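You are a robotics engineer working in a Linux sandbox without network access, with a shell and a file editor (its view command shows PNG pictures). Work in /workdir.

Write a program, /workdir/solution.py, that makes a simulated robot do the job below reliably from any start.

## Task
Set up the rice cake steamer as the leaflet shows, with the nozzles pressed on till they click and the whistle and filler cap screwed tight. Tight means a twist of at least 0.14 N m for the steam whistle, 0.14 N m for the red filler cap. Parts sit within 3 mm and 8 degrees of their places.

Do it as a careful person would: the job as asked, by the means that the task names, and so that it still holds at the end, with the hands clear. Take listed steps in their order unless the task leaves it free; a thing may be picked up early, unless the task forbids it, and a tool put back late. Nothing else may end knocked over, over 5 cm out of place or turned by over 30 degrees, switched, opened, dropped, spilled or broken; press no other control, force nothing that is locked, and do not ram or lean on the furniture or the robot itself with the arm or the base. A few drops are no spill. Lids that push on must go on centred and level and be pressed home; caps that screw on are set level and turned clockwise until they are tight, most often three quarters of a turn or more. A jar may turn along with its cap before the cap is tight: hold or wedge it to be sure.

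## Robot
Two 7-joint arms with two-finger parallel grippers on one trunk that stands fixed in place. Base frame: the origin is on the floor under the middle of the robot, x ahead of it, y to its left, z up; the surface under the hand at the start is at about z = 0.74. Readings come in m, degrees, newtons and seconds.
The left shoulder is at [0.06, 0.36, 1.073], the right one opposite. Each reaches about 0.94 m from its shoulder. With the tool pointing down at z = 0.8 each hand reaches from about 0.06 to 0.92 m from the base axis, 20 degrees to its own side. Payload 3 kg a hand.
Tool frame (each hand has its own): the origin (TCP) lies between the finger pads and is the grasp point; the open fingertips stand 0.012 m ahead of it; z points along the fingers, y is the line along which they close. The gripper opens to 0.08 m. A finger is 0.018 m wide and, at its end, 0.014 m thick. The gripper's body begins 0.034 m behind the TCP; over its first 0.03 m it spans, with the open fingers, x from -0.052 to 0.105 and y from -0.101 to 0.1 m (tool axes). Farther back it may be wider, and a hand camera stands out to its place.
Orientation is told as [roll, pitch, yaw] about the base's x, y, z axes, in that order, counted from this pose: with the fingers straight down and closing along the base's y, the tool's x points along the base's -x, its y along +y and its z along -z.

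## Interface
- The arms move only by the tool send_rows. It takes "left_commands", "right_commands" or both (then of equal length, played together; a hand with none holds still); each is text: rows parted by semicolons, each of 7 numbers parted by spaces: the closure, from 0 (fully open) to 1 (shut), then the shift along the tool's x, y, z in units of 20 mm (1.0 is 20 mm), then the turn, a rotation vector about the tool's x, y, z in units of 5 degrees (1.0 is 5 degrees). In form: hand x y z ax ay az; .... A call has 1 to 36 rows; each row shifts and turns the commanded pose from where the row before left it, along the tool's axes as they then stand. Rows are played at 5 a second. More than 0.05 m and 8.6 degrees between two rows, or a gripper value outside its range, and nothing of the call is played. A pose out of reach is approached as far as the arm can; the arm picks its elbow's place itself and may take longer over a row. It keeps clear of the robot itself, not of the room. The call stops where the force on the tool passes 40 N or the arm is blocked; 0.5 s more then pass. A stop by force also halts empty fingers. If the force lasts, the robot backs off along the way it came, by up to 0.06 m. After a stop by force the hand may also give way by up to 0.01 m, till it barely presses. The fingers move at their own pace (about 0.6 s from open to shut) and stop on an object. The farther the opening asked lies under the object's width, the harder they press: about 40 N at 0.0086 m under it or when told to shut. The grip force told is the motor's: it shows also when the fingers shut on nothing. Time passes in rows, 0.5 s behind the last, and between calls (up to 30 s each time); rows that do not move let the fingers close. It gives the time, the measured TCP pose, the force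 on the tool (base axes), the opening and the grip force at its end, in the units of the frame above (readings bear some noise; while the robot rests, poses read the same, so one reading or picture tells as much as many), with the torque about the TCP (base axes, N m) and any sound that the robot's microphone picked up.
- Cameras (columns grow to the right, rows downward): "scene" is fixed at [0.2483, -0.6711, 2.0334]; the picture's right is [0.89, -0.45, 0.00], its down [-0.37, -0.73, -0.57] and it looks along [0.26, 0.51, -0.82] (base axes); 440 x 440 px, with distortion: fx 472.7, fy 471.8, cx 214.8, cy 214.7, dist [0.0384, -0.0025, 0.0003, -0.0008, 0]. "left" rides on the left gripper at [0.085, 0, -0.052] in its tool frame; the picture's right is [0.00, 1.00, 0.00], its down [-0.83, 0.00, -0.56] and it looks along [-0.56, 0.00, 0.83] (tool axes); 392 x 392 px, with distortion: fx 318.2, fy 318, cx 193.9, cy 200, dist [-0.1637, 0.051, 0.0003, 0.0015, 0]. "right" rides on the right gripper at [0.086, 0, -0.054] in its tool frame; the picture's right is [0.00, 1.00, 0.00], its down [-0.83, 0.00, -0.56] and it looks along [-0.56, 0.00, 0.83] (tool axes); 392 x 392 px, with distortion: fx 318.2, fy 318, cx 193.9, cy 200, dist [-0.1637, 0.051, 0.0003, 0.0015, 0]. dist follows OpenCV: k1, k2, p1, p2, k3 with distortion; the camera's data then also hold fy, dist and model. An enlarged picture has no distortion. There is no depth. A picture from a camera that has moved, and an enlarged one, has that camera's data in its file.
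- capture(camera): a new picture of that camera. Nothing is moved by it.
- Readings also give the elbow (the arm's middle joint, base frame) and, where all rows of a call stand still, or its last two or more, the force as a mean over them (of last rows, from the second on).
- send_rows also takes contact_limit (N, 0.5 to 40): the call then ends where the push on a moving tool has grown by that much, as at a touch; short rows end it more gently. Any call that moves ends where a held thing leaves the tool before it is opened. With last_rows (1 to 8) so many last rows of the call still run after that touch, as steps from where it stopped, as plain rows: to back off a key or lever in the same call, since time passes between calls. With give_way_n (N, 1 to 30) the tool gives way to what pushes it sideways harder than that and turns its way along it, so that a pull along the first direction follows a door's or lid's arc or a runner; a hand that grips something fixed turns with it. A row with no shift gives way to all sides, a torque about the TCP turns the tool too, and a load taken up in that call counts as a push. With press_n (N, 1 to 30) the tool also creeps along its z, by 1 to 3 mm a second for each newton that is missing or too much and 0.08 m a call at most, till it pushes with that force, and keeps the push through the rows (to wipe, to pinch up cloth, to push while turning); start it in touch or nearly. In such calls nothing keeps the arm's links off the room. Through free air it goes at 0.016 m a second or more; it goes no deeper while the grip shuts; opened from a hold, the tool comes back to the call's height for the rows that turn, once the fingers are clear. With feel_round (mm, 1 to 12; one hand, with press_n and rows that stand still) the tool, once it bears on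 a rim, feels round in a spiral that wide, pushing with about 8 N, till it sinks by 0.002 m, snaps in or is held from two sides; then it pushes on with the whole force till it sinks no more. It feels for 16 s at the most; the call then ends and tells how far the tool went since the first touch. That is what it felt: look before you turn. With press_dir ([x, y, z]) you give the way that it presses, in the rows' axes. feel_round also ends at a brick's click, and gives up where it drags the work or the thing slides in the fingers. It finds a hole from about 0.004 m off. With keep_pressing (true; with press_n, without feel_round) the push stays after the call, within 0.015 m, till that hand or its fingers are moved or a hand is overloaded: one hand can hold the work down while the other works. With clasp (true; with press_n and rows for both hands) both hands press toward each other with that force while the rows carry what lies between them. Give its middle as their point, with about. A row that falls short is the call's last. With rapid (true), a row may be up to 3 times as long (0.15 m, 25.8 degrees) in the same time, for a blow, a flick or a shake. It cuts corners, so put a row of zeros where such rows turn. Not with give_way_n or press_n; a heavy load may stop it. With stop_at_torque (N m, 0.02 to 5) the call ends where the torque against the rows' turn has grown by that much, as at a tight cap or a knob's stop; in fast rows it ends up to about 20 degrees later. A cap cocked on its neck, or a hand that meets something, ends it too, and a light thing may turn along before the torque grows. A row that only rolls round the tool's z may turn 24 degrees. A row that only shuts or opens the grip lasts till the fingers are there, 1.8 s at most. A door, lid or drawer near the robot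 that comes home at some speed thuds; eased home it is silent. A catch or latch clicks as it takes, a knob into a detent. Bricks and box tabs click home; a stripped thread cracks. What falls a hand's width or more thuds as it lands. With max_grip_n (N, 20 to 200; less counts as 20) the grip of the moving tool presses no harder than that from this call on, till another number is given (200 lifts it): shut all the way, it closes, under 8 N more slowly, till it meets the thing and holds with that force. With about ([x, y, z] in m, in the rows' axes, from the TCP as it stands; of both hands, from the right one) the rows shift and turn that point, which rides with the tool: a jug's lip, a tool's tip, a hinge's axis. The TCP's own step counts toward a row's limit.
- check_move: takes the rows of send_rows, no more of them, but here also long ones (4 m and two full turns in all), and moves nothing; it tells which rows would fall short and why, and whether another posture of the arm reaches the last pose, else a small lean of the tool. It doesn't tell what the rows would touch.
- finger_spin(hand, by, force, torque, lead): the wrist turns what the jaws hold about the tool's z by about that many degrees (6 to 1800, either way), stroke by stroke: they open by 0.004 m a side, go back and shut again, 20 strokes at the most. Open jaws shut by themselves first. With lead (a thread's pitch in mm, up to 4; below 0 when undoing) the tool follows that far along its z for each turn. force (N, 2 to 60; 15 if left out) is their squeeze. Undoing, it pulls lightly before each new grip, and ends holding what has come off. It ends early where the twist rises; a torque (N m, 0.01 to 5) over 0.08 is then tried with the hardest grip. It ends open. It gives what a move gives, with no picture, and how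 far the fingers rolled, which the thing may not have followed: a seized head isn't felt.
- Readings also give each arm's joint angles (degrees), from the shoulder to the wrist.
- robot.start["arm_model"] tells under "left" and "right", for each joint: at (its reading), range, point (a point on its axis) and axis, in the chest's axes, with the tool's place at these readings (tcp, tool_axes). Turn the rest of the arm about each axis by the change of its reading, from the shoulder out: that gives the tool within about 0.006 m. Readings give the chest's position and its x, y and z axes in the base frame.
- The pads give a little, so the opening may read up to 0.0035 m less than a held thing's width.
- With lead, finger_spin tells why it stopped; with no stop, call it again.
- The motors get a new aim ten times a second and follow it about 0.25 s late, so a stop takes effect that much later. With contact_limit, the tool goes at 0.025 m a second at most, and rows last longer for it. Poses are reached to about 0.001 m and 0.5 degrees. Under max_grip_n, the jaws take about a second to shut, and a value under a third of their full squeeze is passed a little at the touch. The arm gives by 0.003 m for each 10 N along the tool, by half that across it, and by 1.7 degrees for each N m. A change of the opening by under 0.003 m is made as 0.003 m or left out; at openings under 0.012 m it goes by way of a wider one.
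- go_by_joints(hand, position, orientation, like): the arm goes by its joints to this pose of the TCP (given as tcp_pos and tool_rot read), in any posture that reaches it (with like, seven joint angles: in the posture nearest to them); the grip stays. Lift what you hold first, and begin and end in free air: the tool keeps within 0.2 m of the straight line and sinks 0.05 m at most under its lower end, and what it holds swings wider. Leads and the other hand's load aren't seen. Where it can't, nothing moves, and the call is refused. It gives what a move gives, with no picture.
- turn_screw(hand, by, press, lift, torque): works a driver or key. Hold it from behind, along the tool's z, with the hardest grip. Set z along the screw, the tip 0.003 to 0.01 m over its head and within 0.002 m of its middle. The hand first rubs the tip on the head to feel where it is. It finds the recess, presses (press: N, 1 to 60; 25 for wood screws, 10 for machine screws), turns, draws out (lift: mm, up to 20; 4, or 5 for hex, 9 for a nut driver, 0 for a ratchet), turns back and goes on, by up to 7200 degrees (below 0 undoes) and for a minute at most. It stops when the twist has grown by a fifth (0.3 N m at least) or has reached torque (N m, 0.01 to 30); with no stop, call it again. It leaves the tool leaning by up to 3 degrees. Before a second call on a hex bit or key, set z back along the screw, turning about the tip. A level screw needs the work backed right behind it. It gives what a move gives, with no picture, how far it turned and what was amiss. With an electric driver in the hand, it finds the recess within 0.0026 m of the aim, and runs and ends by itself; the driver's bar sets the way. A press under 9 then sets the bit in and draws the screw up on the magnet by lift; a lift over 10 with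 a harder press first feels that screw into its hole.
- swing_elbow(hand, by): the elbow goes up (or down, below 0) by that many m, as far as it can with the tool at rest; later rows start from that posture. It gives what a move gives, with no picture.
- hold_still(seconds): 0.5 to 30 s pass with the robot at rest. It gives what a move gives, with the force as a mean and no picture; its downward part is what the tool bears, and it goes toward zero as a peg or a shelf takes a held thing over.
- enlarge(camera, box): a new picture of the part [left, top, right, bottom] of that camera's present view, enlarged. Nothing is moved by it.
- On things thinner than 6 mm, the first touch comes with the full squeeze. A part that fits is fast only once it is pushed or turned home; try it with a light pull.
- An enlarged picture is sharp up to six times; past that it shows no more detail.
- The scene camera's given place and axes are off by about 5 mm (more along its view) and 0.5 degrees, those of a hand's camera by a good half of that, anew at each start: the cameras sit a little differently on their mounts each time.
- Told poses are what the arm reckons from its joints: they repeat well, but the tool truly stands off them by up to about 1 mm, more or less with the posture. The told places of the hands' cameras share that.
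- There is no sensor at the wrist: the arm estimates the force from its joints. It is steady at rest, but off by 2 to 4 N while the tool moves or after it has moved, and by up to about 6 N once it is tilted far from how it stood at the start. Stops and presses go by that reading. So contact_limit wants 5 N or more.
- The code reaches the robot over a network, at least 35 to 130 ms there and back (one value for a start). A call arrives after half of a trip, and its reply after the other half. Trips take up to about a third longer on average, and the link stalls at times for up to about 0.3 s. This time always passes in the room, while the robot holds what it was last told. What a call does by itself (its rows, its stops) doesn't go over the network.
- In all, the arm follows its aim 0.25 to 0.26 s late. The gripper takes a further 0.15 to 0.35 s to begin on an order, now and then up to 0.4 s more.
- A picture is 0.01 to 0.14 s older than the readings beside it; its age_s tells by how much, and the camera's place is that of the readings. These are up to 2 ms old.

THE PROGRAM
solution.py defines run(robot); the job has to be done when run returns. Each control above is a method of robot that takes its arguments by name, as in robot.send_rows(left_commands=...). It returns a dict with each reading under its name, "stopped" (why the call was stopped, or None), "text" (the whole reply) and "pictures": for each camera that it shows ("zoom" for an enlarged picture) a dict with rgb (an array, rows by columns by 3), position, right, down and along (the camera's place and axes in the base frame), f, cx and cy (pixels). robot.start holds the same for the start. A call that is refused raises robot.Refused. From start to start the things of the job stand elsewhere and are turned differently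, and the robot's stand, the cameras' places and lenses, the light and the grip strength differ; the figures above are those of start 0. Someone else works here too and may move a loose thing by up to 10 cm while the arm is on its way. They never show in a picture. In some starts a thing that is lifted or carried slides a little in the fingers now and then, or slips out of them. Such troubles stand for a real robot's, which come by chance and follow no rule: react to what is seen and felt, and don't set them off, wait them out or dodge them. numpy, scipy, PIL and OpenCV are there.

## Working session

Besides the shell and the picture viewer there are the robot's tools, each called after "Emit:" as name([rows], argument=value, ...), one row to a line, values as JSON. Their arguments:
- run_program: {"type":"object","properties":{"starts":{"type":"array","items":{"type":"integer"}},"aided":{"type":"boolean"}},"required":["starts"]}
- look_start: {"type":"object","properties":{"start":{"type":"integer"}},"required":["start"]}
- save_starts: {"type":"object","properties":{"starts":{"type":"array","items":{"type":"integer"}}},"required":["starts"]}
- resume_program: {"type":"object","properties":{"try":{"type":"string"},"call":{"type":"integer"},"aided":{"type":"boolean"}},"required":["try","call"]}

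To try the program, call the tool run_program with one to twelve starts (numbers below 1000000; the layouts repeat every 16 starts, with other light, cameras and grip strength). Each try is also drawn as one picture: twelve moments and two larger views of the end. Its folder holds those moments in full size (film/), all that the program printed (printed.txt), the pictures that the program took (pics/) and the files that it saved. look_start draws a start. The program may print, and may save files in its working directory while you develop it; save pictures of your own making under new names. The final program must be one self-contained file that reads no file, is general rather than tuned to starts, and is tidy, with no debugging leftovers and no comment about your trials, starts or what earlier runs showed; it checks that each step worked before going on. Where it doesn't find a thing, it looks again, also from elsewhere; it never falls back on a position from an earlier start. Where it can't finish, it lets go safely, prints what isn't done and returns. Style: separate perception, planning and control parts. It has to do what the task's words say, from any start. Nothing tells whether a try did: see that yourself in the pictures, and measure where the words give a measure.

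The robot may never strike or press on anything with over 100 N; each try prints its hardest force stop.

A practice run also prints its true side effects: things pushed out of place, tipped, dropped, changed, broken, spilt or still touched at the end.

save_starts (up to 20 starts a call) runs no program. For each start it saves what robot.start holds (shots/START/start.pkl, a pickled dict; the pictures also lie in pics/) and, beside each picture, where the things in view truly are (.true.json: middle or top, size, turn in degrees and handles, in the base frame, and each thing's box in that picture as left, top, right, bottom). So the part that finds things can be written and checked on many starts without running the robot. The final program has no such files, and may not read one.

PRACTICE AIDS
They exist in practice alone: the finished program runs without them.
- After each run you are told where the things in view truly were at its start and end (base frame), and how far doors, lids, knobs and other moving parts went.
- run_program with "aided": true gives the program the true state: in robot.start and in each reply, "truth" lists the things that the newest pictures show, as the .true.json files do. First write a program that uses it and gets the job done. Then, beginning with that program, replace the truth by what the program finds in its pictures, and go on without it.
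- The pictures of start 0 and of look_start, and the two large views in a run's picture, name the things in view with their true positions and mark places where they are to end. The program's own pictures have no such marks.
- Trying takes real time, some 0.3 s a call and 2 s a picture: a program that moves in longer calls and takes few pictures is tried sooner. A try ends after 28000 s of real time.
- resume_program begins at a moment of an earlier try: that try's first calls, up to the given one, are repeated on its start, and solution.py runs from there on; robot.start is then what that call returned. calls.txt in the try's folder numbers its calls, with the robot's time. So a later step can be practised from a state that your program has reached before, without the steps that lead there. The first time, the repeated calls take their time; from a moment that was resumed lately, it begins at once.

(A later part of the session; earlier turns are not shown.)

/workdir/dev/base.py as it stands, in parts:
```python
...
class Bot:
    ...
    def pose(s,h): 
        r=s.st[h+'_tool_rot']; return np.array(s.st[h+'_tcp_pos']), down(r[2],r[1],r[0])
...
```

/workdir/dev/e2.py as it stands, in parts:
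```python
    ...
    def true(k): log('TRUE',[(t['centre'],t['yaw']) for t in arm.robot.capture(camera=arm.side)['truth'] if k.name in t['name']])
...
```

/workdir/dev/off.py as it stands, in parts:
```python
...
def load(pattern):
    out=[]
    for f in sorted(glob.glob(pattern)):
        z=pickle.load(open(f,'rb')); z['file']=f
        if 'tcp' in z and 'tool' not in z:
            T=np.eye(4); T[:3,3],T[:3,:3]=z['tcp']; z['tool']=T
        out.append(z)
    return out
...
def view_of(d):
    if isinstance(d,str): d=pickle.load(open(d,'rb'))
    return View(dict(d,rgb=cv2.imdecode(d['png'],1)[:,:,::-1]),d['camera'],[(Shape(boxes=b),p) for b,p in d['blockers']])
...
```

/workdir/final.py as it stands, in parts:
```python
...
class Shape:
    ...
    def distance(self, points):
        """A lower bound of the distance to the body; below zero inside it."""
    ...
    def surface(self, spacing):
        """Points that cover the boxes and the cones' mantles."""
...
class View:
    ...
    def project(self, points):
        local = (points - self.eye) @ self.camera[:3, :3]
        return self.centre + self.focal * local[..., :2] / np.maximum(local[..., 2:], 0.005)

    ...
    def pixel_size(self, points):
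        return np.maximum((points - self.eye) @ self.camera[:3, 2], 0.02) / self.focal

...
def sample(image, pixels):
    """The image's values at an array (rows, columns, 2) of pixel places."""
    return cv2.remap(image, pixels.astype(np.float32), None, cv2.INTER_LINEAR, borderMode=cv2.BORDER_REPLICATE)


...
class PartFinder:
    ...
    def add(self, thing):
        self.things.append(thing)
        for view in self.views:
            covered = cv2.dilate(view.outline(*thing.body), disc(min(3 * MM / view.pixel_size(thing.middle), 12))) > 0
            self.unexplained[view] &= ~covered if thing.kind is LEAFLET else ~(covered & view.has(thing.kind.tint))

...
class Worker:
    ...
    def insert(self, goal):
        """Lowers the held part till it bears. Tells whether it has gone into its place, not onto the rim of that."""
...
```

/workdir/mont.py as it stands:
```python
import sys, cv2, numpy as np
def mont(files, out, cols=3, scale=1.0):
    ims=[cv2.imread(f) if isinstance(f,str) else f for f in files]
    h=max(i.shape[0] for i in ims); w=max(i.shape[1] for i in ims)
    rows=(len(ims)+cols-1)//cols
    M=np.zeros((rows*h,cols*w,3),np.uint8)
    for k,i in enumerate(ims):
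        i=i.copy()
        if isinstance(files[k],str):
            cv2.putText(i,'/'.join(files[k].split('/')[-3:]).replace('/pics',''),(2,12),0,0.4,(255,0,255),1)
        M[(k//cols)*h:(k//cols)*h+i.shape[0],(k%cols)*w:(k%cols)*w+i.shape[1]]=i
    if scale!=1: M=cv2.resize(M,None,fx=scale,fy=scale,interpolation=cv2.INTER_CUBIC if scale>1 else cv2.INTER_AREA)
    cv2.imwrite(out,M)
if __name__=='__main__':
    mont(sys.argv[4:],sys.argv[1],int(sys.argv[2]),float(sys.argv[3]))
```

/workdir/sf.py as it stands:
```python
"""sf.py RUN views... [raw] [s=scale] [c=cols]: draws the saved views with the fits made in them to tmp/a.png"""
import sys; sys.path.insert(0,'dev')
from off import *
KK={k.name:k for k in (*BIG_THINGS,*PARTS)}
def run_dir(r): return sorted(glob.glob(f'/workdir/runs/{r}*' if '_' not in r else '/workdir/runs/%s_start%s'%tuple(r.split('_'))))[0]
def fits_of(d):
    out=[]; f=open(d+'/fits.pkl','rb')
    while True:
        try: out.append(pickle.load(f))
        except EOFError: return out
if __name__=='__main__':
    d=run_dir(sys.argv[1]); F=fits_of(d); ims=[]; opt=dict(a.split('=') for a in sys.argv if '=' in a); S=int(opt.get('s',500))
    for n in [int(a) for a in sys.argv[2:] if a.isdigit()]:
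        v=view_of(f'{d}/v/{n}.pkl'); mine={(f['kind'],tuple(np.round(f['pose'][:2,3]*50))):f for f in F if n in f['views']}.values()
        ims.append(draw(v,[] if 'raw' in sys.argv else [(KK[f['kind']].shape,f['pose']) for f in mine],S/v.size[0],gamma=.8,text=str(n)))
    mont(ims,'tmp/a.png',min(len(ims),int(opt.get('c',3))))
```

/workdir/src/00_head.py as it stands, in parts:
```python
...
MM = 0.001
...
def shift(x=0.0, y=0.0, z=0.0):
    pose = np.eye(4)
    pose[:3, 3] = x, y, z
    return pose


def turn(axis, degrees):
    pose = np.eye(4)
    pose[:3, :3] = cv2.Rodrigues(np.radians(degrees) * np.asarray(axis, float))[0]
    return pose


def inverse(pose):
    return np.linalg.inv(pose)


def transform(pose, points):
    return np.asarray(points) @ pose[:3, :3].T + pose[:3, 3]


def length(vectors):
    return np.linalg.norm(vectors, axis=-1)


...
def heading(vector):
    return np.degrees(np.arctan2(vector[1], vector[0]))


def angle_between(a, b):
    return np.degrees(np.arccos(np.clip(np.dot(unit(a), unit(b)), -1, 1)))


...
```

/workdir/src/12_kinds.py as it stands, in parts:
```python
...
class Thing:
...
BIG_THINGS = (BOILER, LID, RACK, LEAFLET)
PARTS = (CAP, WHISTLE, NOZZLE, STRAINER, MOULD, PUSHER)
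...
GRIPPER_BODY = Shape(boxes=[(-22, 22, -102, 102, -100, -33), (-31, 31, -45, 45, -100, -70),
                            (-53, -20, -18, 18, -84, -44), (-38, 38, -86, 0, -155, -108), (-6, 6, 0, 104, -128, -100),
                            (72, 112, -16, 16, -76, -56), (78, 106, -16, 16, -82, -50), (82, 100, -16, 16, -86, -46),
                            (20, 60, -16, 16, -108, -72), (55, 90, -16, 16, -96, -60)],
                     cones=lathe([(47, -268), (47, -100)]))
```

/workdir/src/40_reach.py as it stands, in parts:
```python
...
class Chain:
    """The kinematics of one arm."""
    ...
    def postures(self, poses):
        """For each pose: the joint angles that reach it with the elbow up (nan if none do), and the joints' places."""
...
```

View /workdir/tmp/a.png

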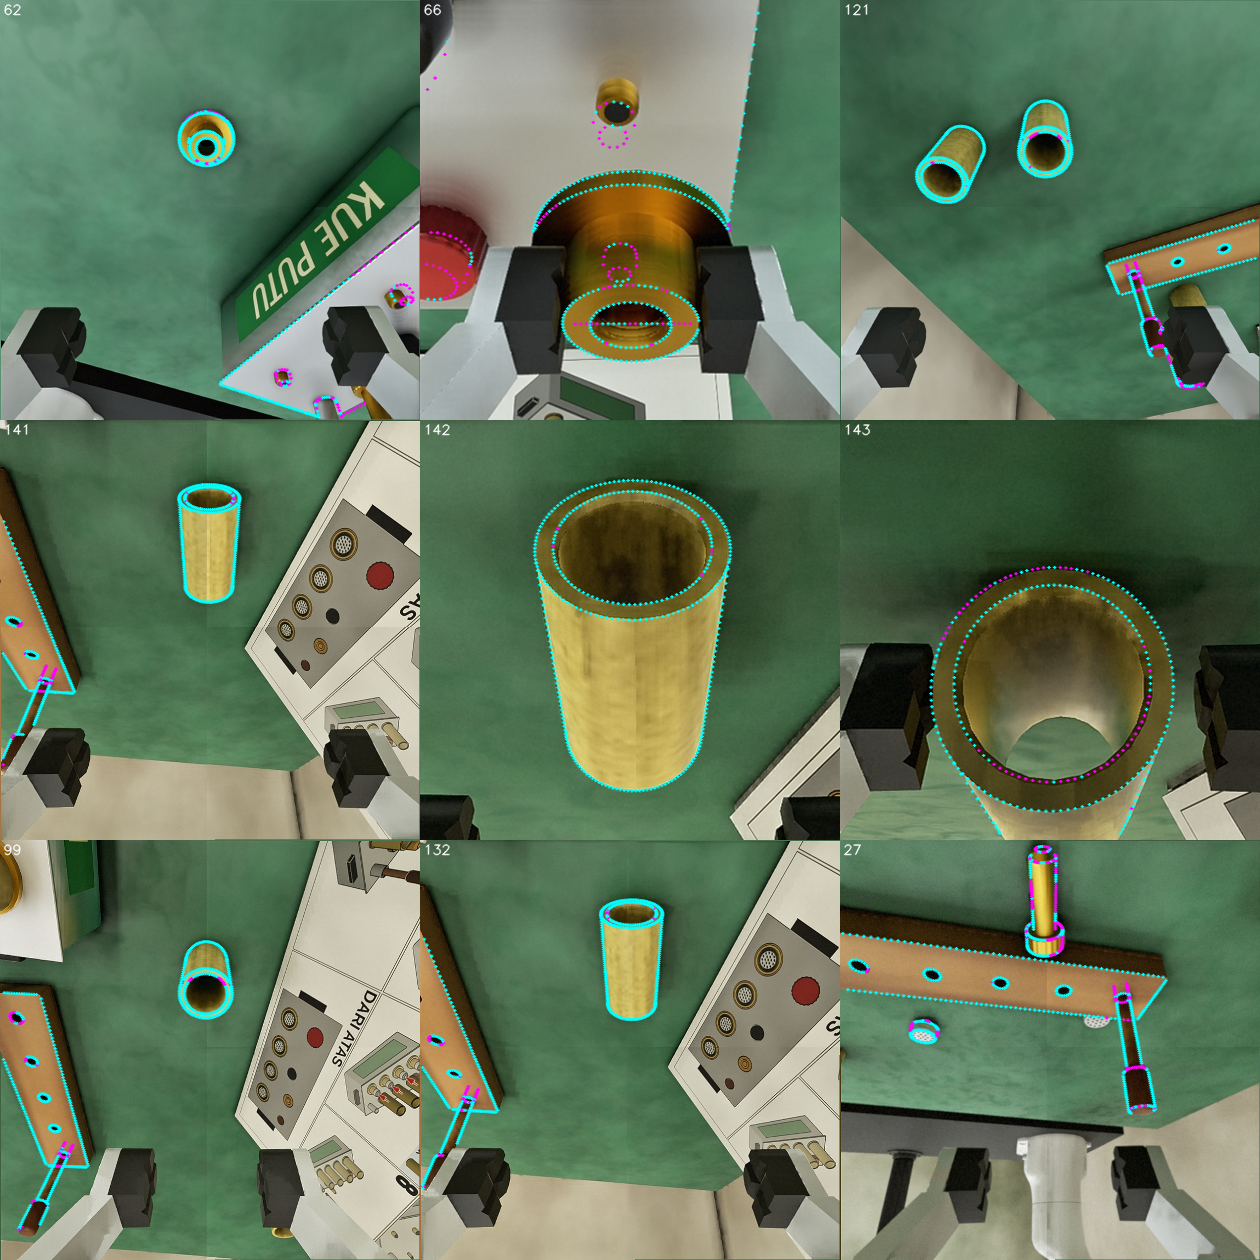

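```bash
cd /workdir && cat dev/off.py | head -40; cat > t17.py <<'EOF'
import sys; sys.path.insert(0,'dev')
from off import *
KK={k.name:k for k in (*BIG_THINGS,*PARTS)}
d='runs/016_start18/v/'
st=pickle.load(open(d+'state_750.pkl','rb')); start=pickle.load(open(d+'start.pkl','rb'))
tool=pickle.load(open(d+'143.pkl','rb'))['tool']
ch=Chain(start,'left'); a,j=ch.postures(tool[None]); print(a,j)
things=[Thing(KK[n],p) for n,p in st['things']]
for t in things:
    pts=transform(inverse(tool)@t.pose,t.kind.shape.surface(.004))
    dist=GRIPPER_BODY.distance(pts); i=dist.argmin()
    w=transform(t.pose,t.kind.shape.surface(.004))
    if dist.min()<.08: print(t.kind.name,t.middle*1e3,'%.0f'%(dist.min()*1e3),'tool frame',pts[i]*1e3,'to joints',[int(length(w-q).min()*1e3) for q in j[0][3:]])
print(transform(inverse(tool),j[0])*1e3)
EOF
python3 t17.py; ls runs/016_start18/film
```

```text
"""Offline helpers: load the sources into one namespace, load recorded pictures, draw fits."""
import glob, pickle, sys, time, json
sys.path.insert(0,'/workdir')
from mont import mont
import types
_m=types.ModuleType('sol'); sys.modules['sol']=_m
for _f in sorted(glob.glob('/workdir/src/*.py')): exec(compile(open(_f).read(),_f,'exec'),_m.__dict__)
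globals().update({k:v for k,v in _m.__dict__.items() if not k.startswith('__')}); sol=_m
np.set_printoptions(precision=3,suppress=True,linewidth=170)
NOM=np.eye(4); NOM[:3,3]=[.0862,0,-.0543]; _a=np.radians(34.23); NOM[:3,:3]=np.array([[0,1,0],[-np.cos(_a),0,-np.sin(_a)],[-np.sin(_a),0,np.cos(_a)]]).T
def load(pattern):
    out=[]
    for f in sorted(glob.glob(pattern)):
        z=pickle.load(open(f,'rb')); z['file']=f
        if 'tcp' in z and 'tool' not in z:
            T=np.eye(4); T[:3,3],T[:3,:3]=z['tcp']; z['tool']=T
        out.append(z)
    return out
def draw(view,items,scale=2,others=(),gamma=1,text=''):
    im=cv2.resize(np.uint8(255*(view.rgb[:,:,::-1]/255.)**gamma),None,fx=scale,fy=scale,interpolation=cv2.INTER_CUBIC)
    for shape,pose in items:
        t=Trace(shape,pose,view,others)
        if len(t.points)<4: continue
        o,c=t.matches(pose,.0005)
        for p,ok in zip(t.pixels(pose),(c>0)&(abs(o)<max(.00045/t.pixel,1))):
            cv2.circle(im,tuple(int(v) for v in np.rint(((p+.5)*scale-.5)*8)),8,(255,255,0) if ok else (255,0,255),-1,cv2.LINE_AA,3)
    if text: cv2.putText(im,text,(3,14),0,.45,(255,255,255),1,cv2.LINE_AA)
    return im
def view_of(d):
    if isinstance(d,str): d=pickle.load(open(d,'rb'))
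    return View(dict(d,rgb=cv2.imdecode(d['png'],1)[:,:,::-1]),d['camera'],[(Shape(boxes=b),p) for b,p in d['blockers']])
def survey_views(s): return [view_of(f) for f in sorted(glob.glob(f'/workdir/data/{s}/v_*.pkl'))]
[[ 20.572  59.211   6.771  75.644  10.537  36.315 -60.906]] [[[0.06  0.36  1.073]
  [0.06  0.36  1.073]
  [0.314 0.265 1.235]
  [0.35  0.241 1.164]
  [0.644 0.086 0.954]
  [0.644 0.086 0.954]
  [0.735 0.037 0.863]]]
boiler [583.113 184.723 782.679] 18 tool frame [  39.813 -113.778  -62.024] to joints [376, 129, 129, 90]
lid [583.184 184.687 837.379] 20 tool frame [ 42.19  -72.693 -75.241] to joints [361, 120, 120, 87]
filler cap [552.705  93.708 835.36 ] 61 tool frame [  96.289 -147.282 -104.689] to joints [398, 134, 134, 175]
nozzle [619.252  97.952 837.467] 33 tool frame [ 71.316 -98.184 -87.893] to joints [431, 108, 108, 114]
nozzle [617.165 156.091 836.176] 50 tool frame [ 148.306  -65.802 -107.29 ] to joints [416, 125, 125, 150]
nozzle [615.978 215.515 836.74 ] 71 tool frame [ 182.587  -72.693 -117.408] to joints [407, 161, 161, 196]
strainer [617.058  93.2   847.737] 32 tool frame [  69.641 -100.221 -109.68 ] to joints [425, 99, 99, 118]
strainer [614.337 154.008 848.396] 61 tool frame [ 141.477  -77.079 -122.798] to joints [406, 115, 115, 155]
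strainer [612.282 215.47  847.942] 73 tool frame [ 185.361  -76.174 -141.587] to joints [397, 155, 155, 204]
mould [616.535  93.57  865.348] 14 tool frame [  51.443  -99.791 -154.619] to joints [388, 53, 53, 112]
mould [616.235 156.124 866.696] 53 tool frame [ 137.397  -68.503 -148.011] to joints [369, 76, 76, 149]
mould [613.598 216.373 867.737] 68 tool frame [ 179.633  -75.282 -140.989] to joints [358, 125, 125, 197]
leaflet [922.854  69.583 885.   ] 5 tool frame [-10.944 106.542 -28.63 ] to joints [611, 253, 253, 128]
rack [ 596.242 -131.426  752.   ] 31 tool frame [  16.217 -132.522   -2.722] to joints [514, 213, 213, 165]
mould [745.975 -18.049 759.   ] 20 tool frame [  3.147  -4.343 -13.143] to joints [587, 210, 210, 86]
[[ 399.68  -579.658 -429.543]
 [ 399.68  -579.658 -429.543]
 [ 210.248 -354.418 -544.628]
 [ 198.436 -325.429 -468.368]
 [  42.829  -76.875 -206.989]
 [  42.829  -76.875 -206.989]
 [   0.02    -0.04  -100.   ]]
00_0s.png
01_26s.png
02_64s.png
03_89s.png
04_112s.png
05_200s.png
06_296s.png
07_474s.png
08_590s.png
09_739s.png
10_1011s.png
11_1181s.png
```

```bash
cd /workdir && python3 -c "
import cv2,numpy as np,pickle
a=[cv2.imread(f) for f in ['runs/016_start18/film/10_1011s.png','runs/016_start16/film/07_468s.png']]; print(a[0].shape)
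b=cv2.imread('start0/pics/000_scene.png'); 
a=[cv2.resize(x,(520,520),interpolation=cv2.INTER_CUBIC) for x in a+[b]]
cv2.imwrite('tmp/a.png',np.hstack(a))
s=pickle.load(open('runs/016_start18/v/start.pkl','rb'))
for h in 'left','right': print(s['arm_model'][h])
"
```

```text
(400, 640, 3)
{'at': [7.54, -0.44, 3.18, 123.05, 0.06, 57.4, 10.67], 'range': [[-164.0, 164.0], [-99.0, 99.0], [-164.0, 164.0], [6.0, 174.0], [-164.0, 164.0], [-33.0, 179.0], [-209.0, 119.0]], 'point': [[0.06, 0.36, 0.0], [0.06, 0.36, 0.0], [0.0576, 0.3603, 0.316], [0.1386, 0.345, 0.3166], [0.5002, 0.2766, 0.1792], [0.5002, 0.2766, 0.1792], [0.5866, 0.2602, 0.0722]], 'axis': [[0.0, 0.0, -1.0], [0.1312, 0.9914, 0.0], [0.0076, -0.001, -1.0], [0.186, 0.9825, 0.0004], [-0.8277, 0.1565, 0.5389], [0.1855, 0.9826, -0.0005], [0.0002, 0.0004, 1.0]], 'slides': [False, False, False, False, False, False, False], 'tcp': [0.5866, 0.2602, -0.0278], 'tool_axes': [[-1.0, 0.0003, 0.0002], [0.0003, 1.0, -0.0004], [-0.0002, -0.0004, -1.0]]}
{'at': [8.95, 5.97, 4.71, 107.68, -0.54, 66.37, 13.87], 'range': [[-164.0, 164.0], [-99.0, 99.0], [-164.0, 164.0], [6.0, 174.0], [-164.0, 164.0], [-33.0, 179.0], [-209.0, 119.0]], 'point': [[0.06, -0.36, 0.0], [0.06, -0.36, 0.0], [0.0924, -0.3549, 0.3143], [0.1722, -0.3355, 0.3057], [0.546, -0.2441, 0.2274], [0.546, -0.2441, 0.2274], [0.6315, -0.223, 0.1204]], 'axis': [[0.0, 0.0, 1.0], [-0.1555, 0.9878, 0.0], [0.1027, 0.0162, 0.9946], [-0.2357, 0.9718, 0.0085], [0.8895, 0.2193, -0.4008], [-0.2394, 0.9709, -0.0001], [0.0001, -0.0001, -1.0]], 'slides': [False, False, False, False, False, False, False], 'tcp': [0.6315, -0.2231, 0.0204], 'tool_axes': [[-1.0, 0.0004, -0.0001], [0.0004, 1.0, -0.0001], [0.0001, -0.0001, -1.0]]}
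```

View /workdir/tmp/a.png

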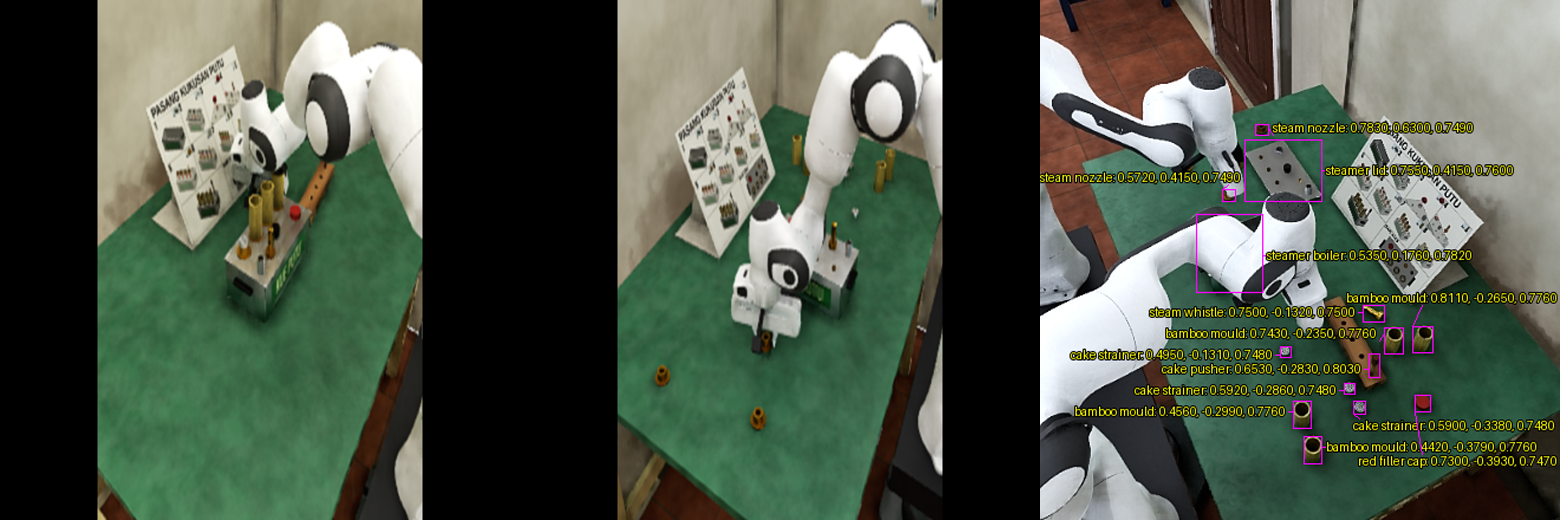

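```bash
cd /workdir && grep 'locate mould' runs/016_start18/log.txt | tail -22 | cut -c1-100; python3 sf.py 016_18 143 157 110 raw s=500; python3 -c "
import json,glob
f=sorted(glob.glob('shots/6/pics/*.true.json'))[0]; d=json.load(open(f)); print(str(d)[:900])"
```

```text
    locate mould [109] s1.00 n334 [0.4 -0.0 0.3](-0.2 -0.1 -1.3)
    locate mould [110] s0.99 n348 [0.2 0.5 0.1](0.0 -0.1 -1.4)
    locate mould [109, 110] s0.94 n690 [-0.1 0.2 0.3](0.1 -0.1 3.5)
    locate mould [121] s1.00 n334 [-0.0 0.1 -0.1](0.0 -0.0 -0.8)
    locate mould [121] s1.00 n334 [-0.0 0.1 -0.1](0.0 -0.0 -0.8)
    locate mould [122] s0.98 n356 [0.0 0.0 -0.0](-0.0 -0.0 0.0)
    locate mould [121, 122] s0.99 n691 [0.0 0.0 -0.0](-0.0 -0.0 -0.2)
    locate mould [125] s0.97 n334 [0.0 0.3 0.6](0.0 0.2 0.1)
    locate mould [127] s0.98 n360 [0.4 0.1 -0.0](-0.0 -0.3 2.6)
    locate mould [127] s0.98 n360 [0.4 0.1 -0.0](-0.0 -0.3 2.6)
    locate mould [128] s0.89 n389 [0.1 0.0 0.1](-0.1 1.0 -3.3)
    locate mould [127, 128] s0.95 n748 [0.1 0.0 -0.1](-0.0 0.1 -1.7)
    locate mould [131] s0.96 n329 [2.2 -0.4 -0.6](0.1 0.1 -0.3)
    locate mould [142] s0.99 n340 [0.4 0.0 0.2](-0.0 -0.0 0.1)
    locate mould [142] s0.99 n340 [0.4 0.0 0.2](-0.0 -0.0 0.1)
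    locate mould [143] s0.88 n250 [0.3 -0.2 0.4](-0.1 -0.0 0.1)
    locate mould [142, 143] s0.90 n590 [-0.0 0.2 0.2](0.1 0.0 -0.0)
    locate mould [156] s0.99 n332 [0.2 0.1 0.3](-0.2 0.1 1.3)
    locate mould [156] s0.99 n332 [0.2 0.1 0.3](-0.2 0.1 1.3)
    locate mould [157] s1.00 n356 [0.1 -0.0 -0.2](-0.0 0.0 -0.0)
    locate mould [156, 157] s0.99 n688 [0.1 -0.0 -0.2](-0.0 0.0 1.4)
    locate mould [160] s1.00 n276 [-0.3 -0.0 0.6](0.1 0.0 -0.0)
{'time_s': 0.0, 'things': [{'name': 'steamer boiler', 'centre': [0.497, 0.022, 0.782], 'size': [0.296, 0.134, 0.085], 'yaw': -2.0, 'tilt': 0, 'foot_top_z': [0.74, 0.825], 'box': [53, -11, 258, 252]}, {'name': 'steamer lid', 'centre': [0.763, 0.305, 0.76], 'size': [0.268, 0.138, 0.041], 'yaw': -88.0, 'tilt': 0, 'foot_top_z': [0.74, 0.781], 'box': [267, 242, 406, 317]}, {'name': 'cake strainer', 'centre': [0.763, -0.184, 0.749], 'size': [0.026, 0.026, 0.017], 'yaw': -143.0, 'tilt': 41, 'foot_top_z': [0.733, 0.766], 'box': [35, 274, 51, 287]}, {'name': 'bamboo mould', 'centre': [0.529, -0.188, 0.776], 'size': [0.038, 0.038, 0.072], 'yaw': -25.0, 'tilt': 0, 'foot_top_z': [0.74, 0.812], 'box': [-17, 122, 8, 168]}, {'name': 'cake strainer', 'centre': [0.536, -0.334, 0.748], 'size': [0.026, 0.026, 0.017], 'yaw': 163.0, 'tilt': 0, 'foot_top_z': [0.74, 0.757]}, {'name': 'bamboo mould', 'centre': 
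```

View /workdir/tmp/a.png

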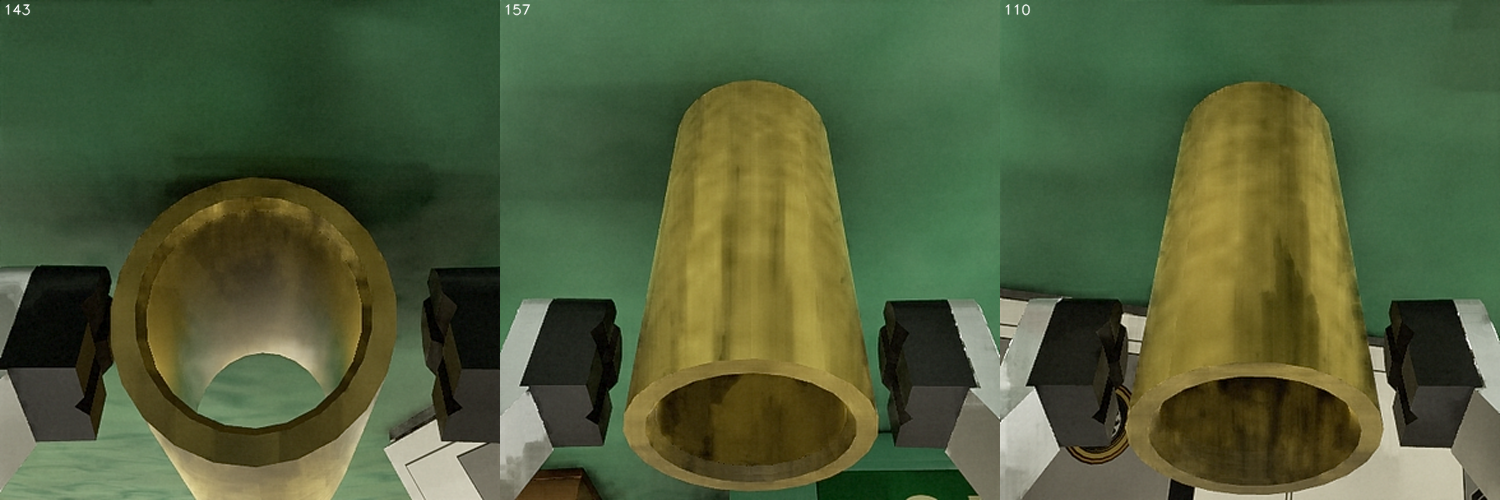

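```bash
cd /workdir && grep 'locate mould \[[0-9]*, ' runs/016_start16/log.txt | cut -c1-40; cat > t18.py <<'EOF'
import sys; sys.path.insert(0,'dev')
from off import *
from sf import fits_of
ims=[]
for d in ['runs/016_start16','runs/016_start18']:
    for f in fits_of(d):
        if f['kind']=='mould' and len(f['views'])==2:
            v=view_of(f'{d}/v/{f["views"][0]}.pkl'); pose=f['pose']; z=.072 if (v.eye-pose[:3,3])@pose[:3,2]>0 else 0
            g=(np.stack(np.indices((260,260)),-1)-130)/130*.021; im=sample(v.rgb,v.project(transform(pose,np.dstack([g,np.full((260,260),z)]))))[:,:,::-1]
            im=np.uint8(255*(im/255)**.6).copy(); cv2.putText(im,'%d %d'%(f['views'][0],z*1e3),(3,14),0,.45,(255,255,255)); ims.append(im)
mont(ims,'tmp/a.png',5)
EOF
python3 t18.py
```

```text
    locate mould [131, 132] s0.98 n685 [
    locate mould [137, 138] s0.99 n686 [
    locate mould [151, 152] s0.99 n685 [
    locate mould [157, 158] s1.00 n686 [
```

View /workdir/tmp/a.png

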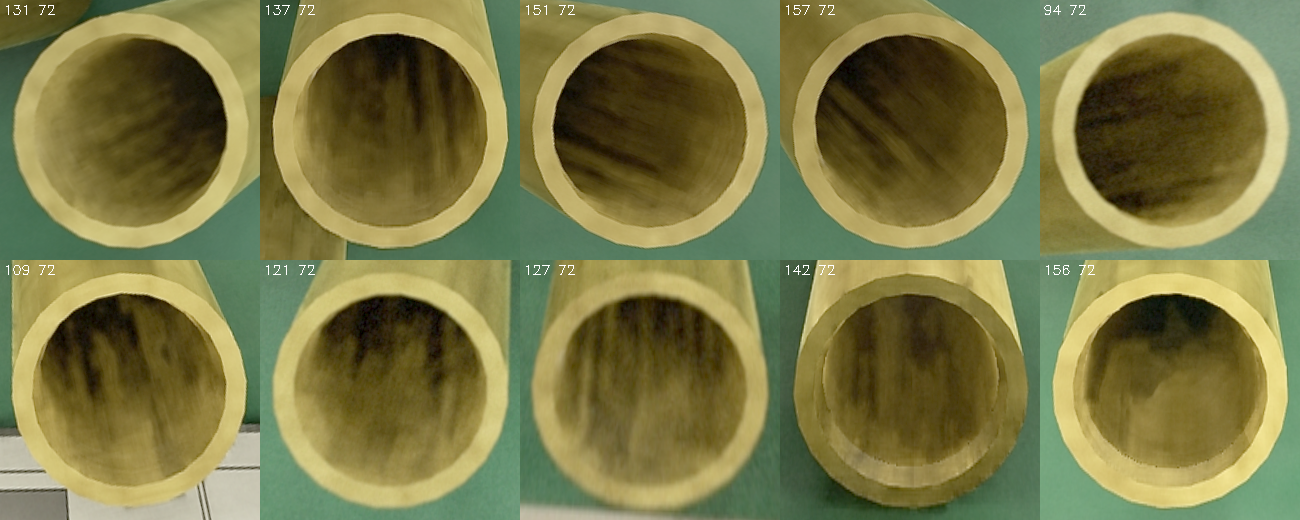

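```bash
cd /workdir && cat > t19.py <<'EOF'
import sys; sys.path.insert(0,'dev')
from off import *
from sf import fits_of
d='runs/016_start18'
S=0
rs=np.arange(13,15.3,.1); zs=np.arange(1,6,.2)
for f in fits_of(d):
    if f['kind']=='mould' and f['views'] in ([142],[143],[156],[157]):
        v=view_of(f'{d}/v/{f["views"][0]}.pkl'); pose=f['pose']; eye=transform(inverse(pose),v.eye)
        a=np.radians(heading(-eye)+np.linspace(-75,75,80)); out=np.c_[np.cos(a),np.sin(a),0*a]
        s=np.array([[length(np.diff(sample(v.lab,v.project(transform(pose,np.stack([out*(r+e)*MM+(72-z+e)*MM*Z for e in(-.2,.2)])))),axis=0)).mean() for z in zs] for r in rs])
        i,j=np.unravel_index(s.argmax(),s.shape); print(f['views'],rs[i],zs[j],s.max(),np.median(s),v.pixel_size(pose[:3,3])*1e3); S=S+s/s.max()
i,j=np.unravel_index(S.argmax(),S.shape); print(rs[i],zs[j])
EOF
python3 t19.py
```

```text
[142] 13.799999999999997 1.4 9.842615 2.770706 0.30006712627068055
[142] 13.799999999999997 1.4 9.842615 2.770706 0.30006712627068055
[143] 14.599999999999994 2.3999999999999995 7.5631285 2.9263144 0.27461953274244705
[156] 14.299999999999995 1.7999999999999998 18.14981 3.0091434 0.2918126141376461
[156] 14.299999999999995 1.7999999999999998 18.14981 3.0091434 0.2918126141376461
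[157] 13.999999999999996 1.7999999999999998 5.8719115 1.5278136 0.32418239082706457
14.399999999999995 1.9999999999999998
```

```bash
cd /workdir && cat > t19.py <<'EOF'
import sys; sys.path.insert(0,'dev')
from off import *
from sf import fits_of
def stat(v,pose,r=14.3,z=2):
    eye=transform(inverse(pose),v.eye)
    a=np.radians(heading(-eye)+np.linspace(-70,70,60)); out=np.c_[np.cos(a),np.sin(a),0*a]
    e=np.arange(.9,-4.1,-.15)
    col=sample(v.lab,v.project(transform(pose,np.stack([out*(r+k)*MM+z*MM*Z for k in e]))))
    col=col.reshape(len(e),10,6,3).mean(2); g=length(col[4:]-col[:-4]).mean(1)
    return g
for d in sorted(glob.glob('runs/%s_*'%sys.argv[1])):
  seen=set()
  for f in fits_of(d):
    if f['kind']=='mould' and len(f['views'])==1 and f['caller']=='sight' and f['views'][0] not in seen:
        n=f['views'][0]; seen.add(n); v=view_of(f'{d}/v/{n}.pkl'); p=f['pose']@shift(z=.072)@turn(X,180)
        for blur in (0,2.5) if n in(142,156) and '18' in d else (0,):
            if blur: v.lab=cv2.GaussianBlur(v.lab,(0,0),blur)
            g=stat(v,p); print(d[-2:],n,'el%.0f'%(angle_between(v.eye-p[:3,3],p[:3,2])-90),'%.1f %.1f'%(g[:9].max(),np.median(g[12:])),np.round(g[:14:2],1))
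EOF
python3 t19.py 016
```

```text
16 131 el51 2.9 2.2 [2.3 2.5 2.3 2.4 2.9 3.  2.7]
16 132 el27 1.1 0.7 [1.1 1.  0.8 0.6 0.6 0.5 0.7]
16 135 el51 2.3 2.0 [1.9 2.  1.9 2.  2.3 2.2 1.9]
16 137 el51 2.6 1.7 [1.7 2.  2.  2.2 2.6 2.7 2.7]
16 138 el29 0.9 1.1 [0.9 0.8 0.8 0.9 0.8 0.9 1. ]
16 141 el54 1.9 1.6 [1.9 1.8 1.8 1.9 1.8 1.7 2. ]
16 151 el51 2.2 1.9 [1.9 1.8 1.3 1.6 2.2 2.3 2. ]
16 152 el28 0.8 0.7 [0.5 0.4 0.5 0.6 0.8 0.7 0.6]
16 155 el51 2.8 2.4 [2.1 2.4 2.3 2.6 2.8 2.6 2.3]
16 157 el51 1.8 1.7 [1.8 1.7 1.4 1.3 1.2 1.3 1.6]
16 158 el29 1.0 0.5 [1.  0.7 0.6 0.6 0.6 0.6 0.7]
16 161 el51 2.8 2.7 [2.2 2.3 2.1 2.3 2.8 3.2 3.4]
18 94 el51 2.4 2.6 [1.9 1.7 1.5 1.8 2.4 2.8 2.8]
18 95 el29 1.0 1.2 [0.8 0.6 0.6 0.8 1.  1.1 1.3]
18 98 el50 2.6 2.5 [2.5 2.2 2.  2.2 2.6 3.1 3.2]
18 109 el50 1.9 2.0 [1.8 1.7 1.3 1.3 1.5 1.6 1.6]
18 110 el27 1.4 1.1 [0.8 0.8 0.9 1.1 1.4 1.4 1.1]
18 121 el50 2.3 2.3 [2.1 2.3 2.3 2.2 2.3 2.9 3.2]
18 122 el28 1.0 1.0 [1.  0.7 0.6 0.8 0.9 0.8 0.9]
18 125 el50 2.2 2.0 [1.7 1.8 1.8 1.9 2.2 2.3 2.3]
18 127 el31 1.6 1.5 [1.6 1.5 1.4 1.2 1.3 1.6 1.6]
18 128 el0 0.6 0.6 [0.4 0.5 0.5 0.6 0.6 0.7 0.7]
18 131 el30 1.8 1.4 [1.8 1.8 1.8 1.8 1.8 1.7 1.7]
18 142 el45 8.0 1.6 [3.4 7.1 7.8 5.6 4.1 3.6 3.1]
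18 142 el45 4.5 1.8 [3.2 3.9 4.4 4.5 4.3 3.8 3.3]
18 143 el69 7.1 1.1 [3.7 6.4 6.9 5.1 4.1 3.  2.3]
18 156 el50 16.4 1.2 [ 7.9 15.1 15.3  8.6  4.1  2.2  1.5]
18 156 el50 8.6 0.9 [7.1 8.3 8.6 7.7 6.  4.3 2.9]
18 157 el27 3.7 1.0 [2.3 3.5 3.4 2.4 1.5 1.  0.8]
18 160 el51 19.6 1.3 [ 8.3 17.2 18.8 11.1  5.5  3.2  2.1]
```

```bash
cd /workdir && cat > st.py <<'EOF'
"""st.py RUNS...: support statistics of the fits, by caller and kind"""
import sys,glob,pickle,collections,numpy as np
D=collections.defaultdict(list)
for r in sys.argv[1:]:
  for d in sorted(glob.glob(f'runs/{r}*')):
    f=open(d+'/fits.pkl','rb')
    while True:
        try: x=pickle.load(f)
        except EOFError: break
        D[x['caller'],x['kind']].append((x['support'],d[5:].replace('_start','_'),x['views'][-1]))
for k,v in sorted(D.items()):
    v.sort(); print(*k,len(v),'med %.2f'%v[len(v)//2][0],*['%.2f(%s %d)'%x for x in v[:3] if x[0]<.75])
EOF
python3 st.py 016; grep -h 'locate lid\|locate nozzle' runs/016_start18/log.txt | awk '{print $2,$3,$4,$5,$6,$7,$8}' | grep -v ',' | tail -32 | cut -c1-48 | paste - - -
```

```text
look_at_held filler cap 4 med 0.91
look_at_held lid 4 med 0.80 0.72(016_18 15)
look_at_held mould 20 med 0.98
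look_at_held nozzle 17 med 0.99
look_at_held pusher 4 med 0.86 0.64(016_16 165) 0.74(016_16 166)
look_at_held strainer 17 med 0.99
look_at_held whistle 4 med 0.88
refresh boiler 1 med 0.62 0.62(016_16 9)
refresh filler cap 2 med 0.77 0.68(016_18 18)
refresh lid 12 med 0.91 0.62(016_16 62)
refresh mould 43 med 0.96 0.47(016_16 121) 0.62(016_18 108)
refresh nozzle 17 med 0.90 0.72(016_16 9)
refresh pusher 14 med 0.84 0.68(016_16 130) 0.72(016_16 162) 0.73(016_16 121)
refresh rack 22 med 0.94 0.67(016_16 27) 0.71(016_16 94) 0.75(016_16 136)
refresh strainer 15 med 0.98
refresh whistle 3 med 0.64 0.52(016_18 27) 0.64(016_16 27) 0.67(016_18 36)
sight boiler 2 med 0.85 0.71(016_16 12)
sight filler cap 20 med 0.95
sight lid 24 med 0.85 0.59(016_16 66) 0.73(016_18 14)
sight mould 48 med 0.99 0.57(016_16 141)
sight nozzle 62 med 0.98 0.00(016_18 145) 0.69(016_18 97)
sight pusher 10 med 0.90
sight strainer 40 med 1.00
sight whistle 20 med 0.93
survey lid 13 med 0.77 0.67(016_18 119) 0.67(016_18 154) 0.68(016_18 35)
lid [22] s0.85 n78 [-0.6 0.4 -0.6](-0.2	lid [40] s0.81 n113 [1.0 0.9 -0.2](0.2	nozzle [46] s0.97 n300 [0.2 0.0 0.4](-0.0
nozzle [46] s0.97 n300 [0.2 0.0 0.4](-0.0	nozzle [47] s1.00 n254 [0.2 -0.1 0.1](-0.0	lid [49] s0.91 n95 [1.2 2.2 -0.1](-0.1
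nozzle [50] s0.99 n297 [1.0 1.0 -0.4](-0.0	nozzle [52] s0.97 n299 [-0.2 0.0 0.4](-0.1	nozzle [52] s0.97 n299 [-0.2 0.0 0.4](-0.1
nozzle [53] s1.00 n250 [-0.3 -0.2 0.1](-0.1	lid [55] s0.87 n63 [0.9 0.2 -0.8](0.2	nozzle [56] s0.99 n239 [0.0 0.1 -0.3](-0.2
nozzle [58] s0.98 n299 [0.3 0.3 0.4](0.0	nozzle [58] s0.98 n299 [0.3 0.3 0.4](0.0	nozzle [59] s1.00 n250 [-0.2 0.3 0.1](0.0
lid [61] s0.86 n57 [1.8 -0.3 -0.8](0.1	nozzle [62] s1.00 n299 [-0.6 -0.1 0.8](0.1	nozzle [64] s0.98 n298 [0.0 0.1 0.9](0.1
nozzle [64] s0.98 n298 [0.0 0.1 0.9](0.1	nozzle [65] s0.97 n248 [0.1 -0.2 -0.1](0.1	lid [67] s0.81 n99 [0.0 -0.2 -0.1](-0.0
nozzle [68] s0.99 n297 [0.5 -0.5 0.0](0.2	nozzle [73] s1.00 n241 [-1.0 -2.5 -0.4](0.2	nozzle [79] s1.00 n213 [-1.7 -1.7 0.2](-0.1
nozzle [85] s0.98 n236 [-1.9 -0.3 -0.3](-0.4	nozzle [91] s1.00 n217 [-1.7 -0.3 -0.6](0.0	nozzle [97] s0.69 n126 [-1.7 -2.2 -2.3](-0.1
nozzle [124] s0.85 n68 [0.1 0.4 -1.0](-0.0	nozzle [130] s0.77 n74 [-0.7 0.7 -0.0](0.0	nozzle [145] s0.00 n0 [0.0 0.0 0.0](0.0
nozzle [159] s0.85 n124 [-0.2 0.9 -1.0](-0.2	lid [165] s0.91 n185 [0.7 1.0 0.1](0.2	
```

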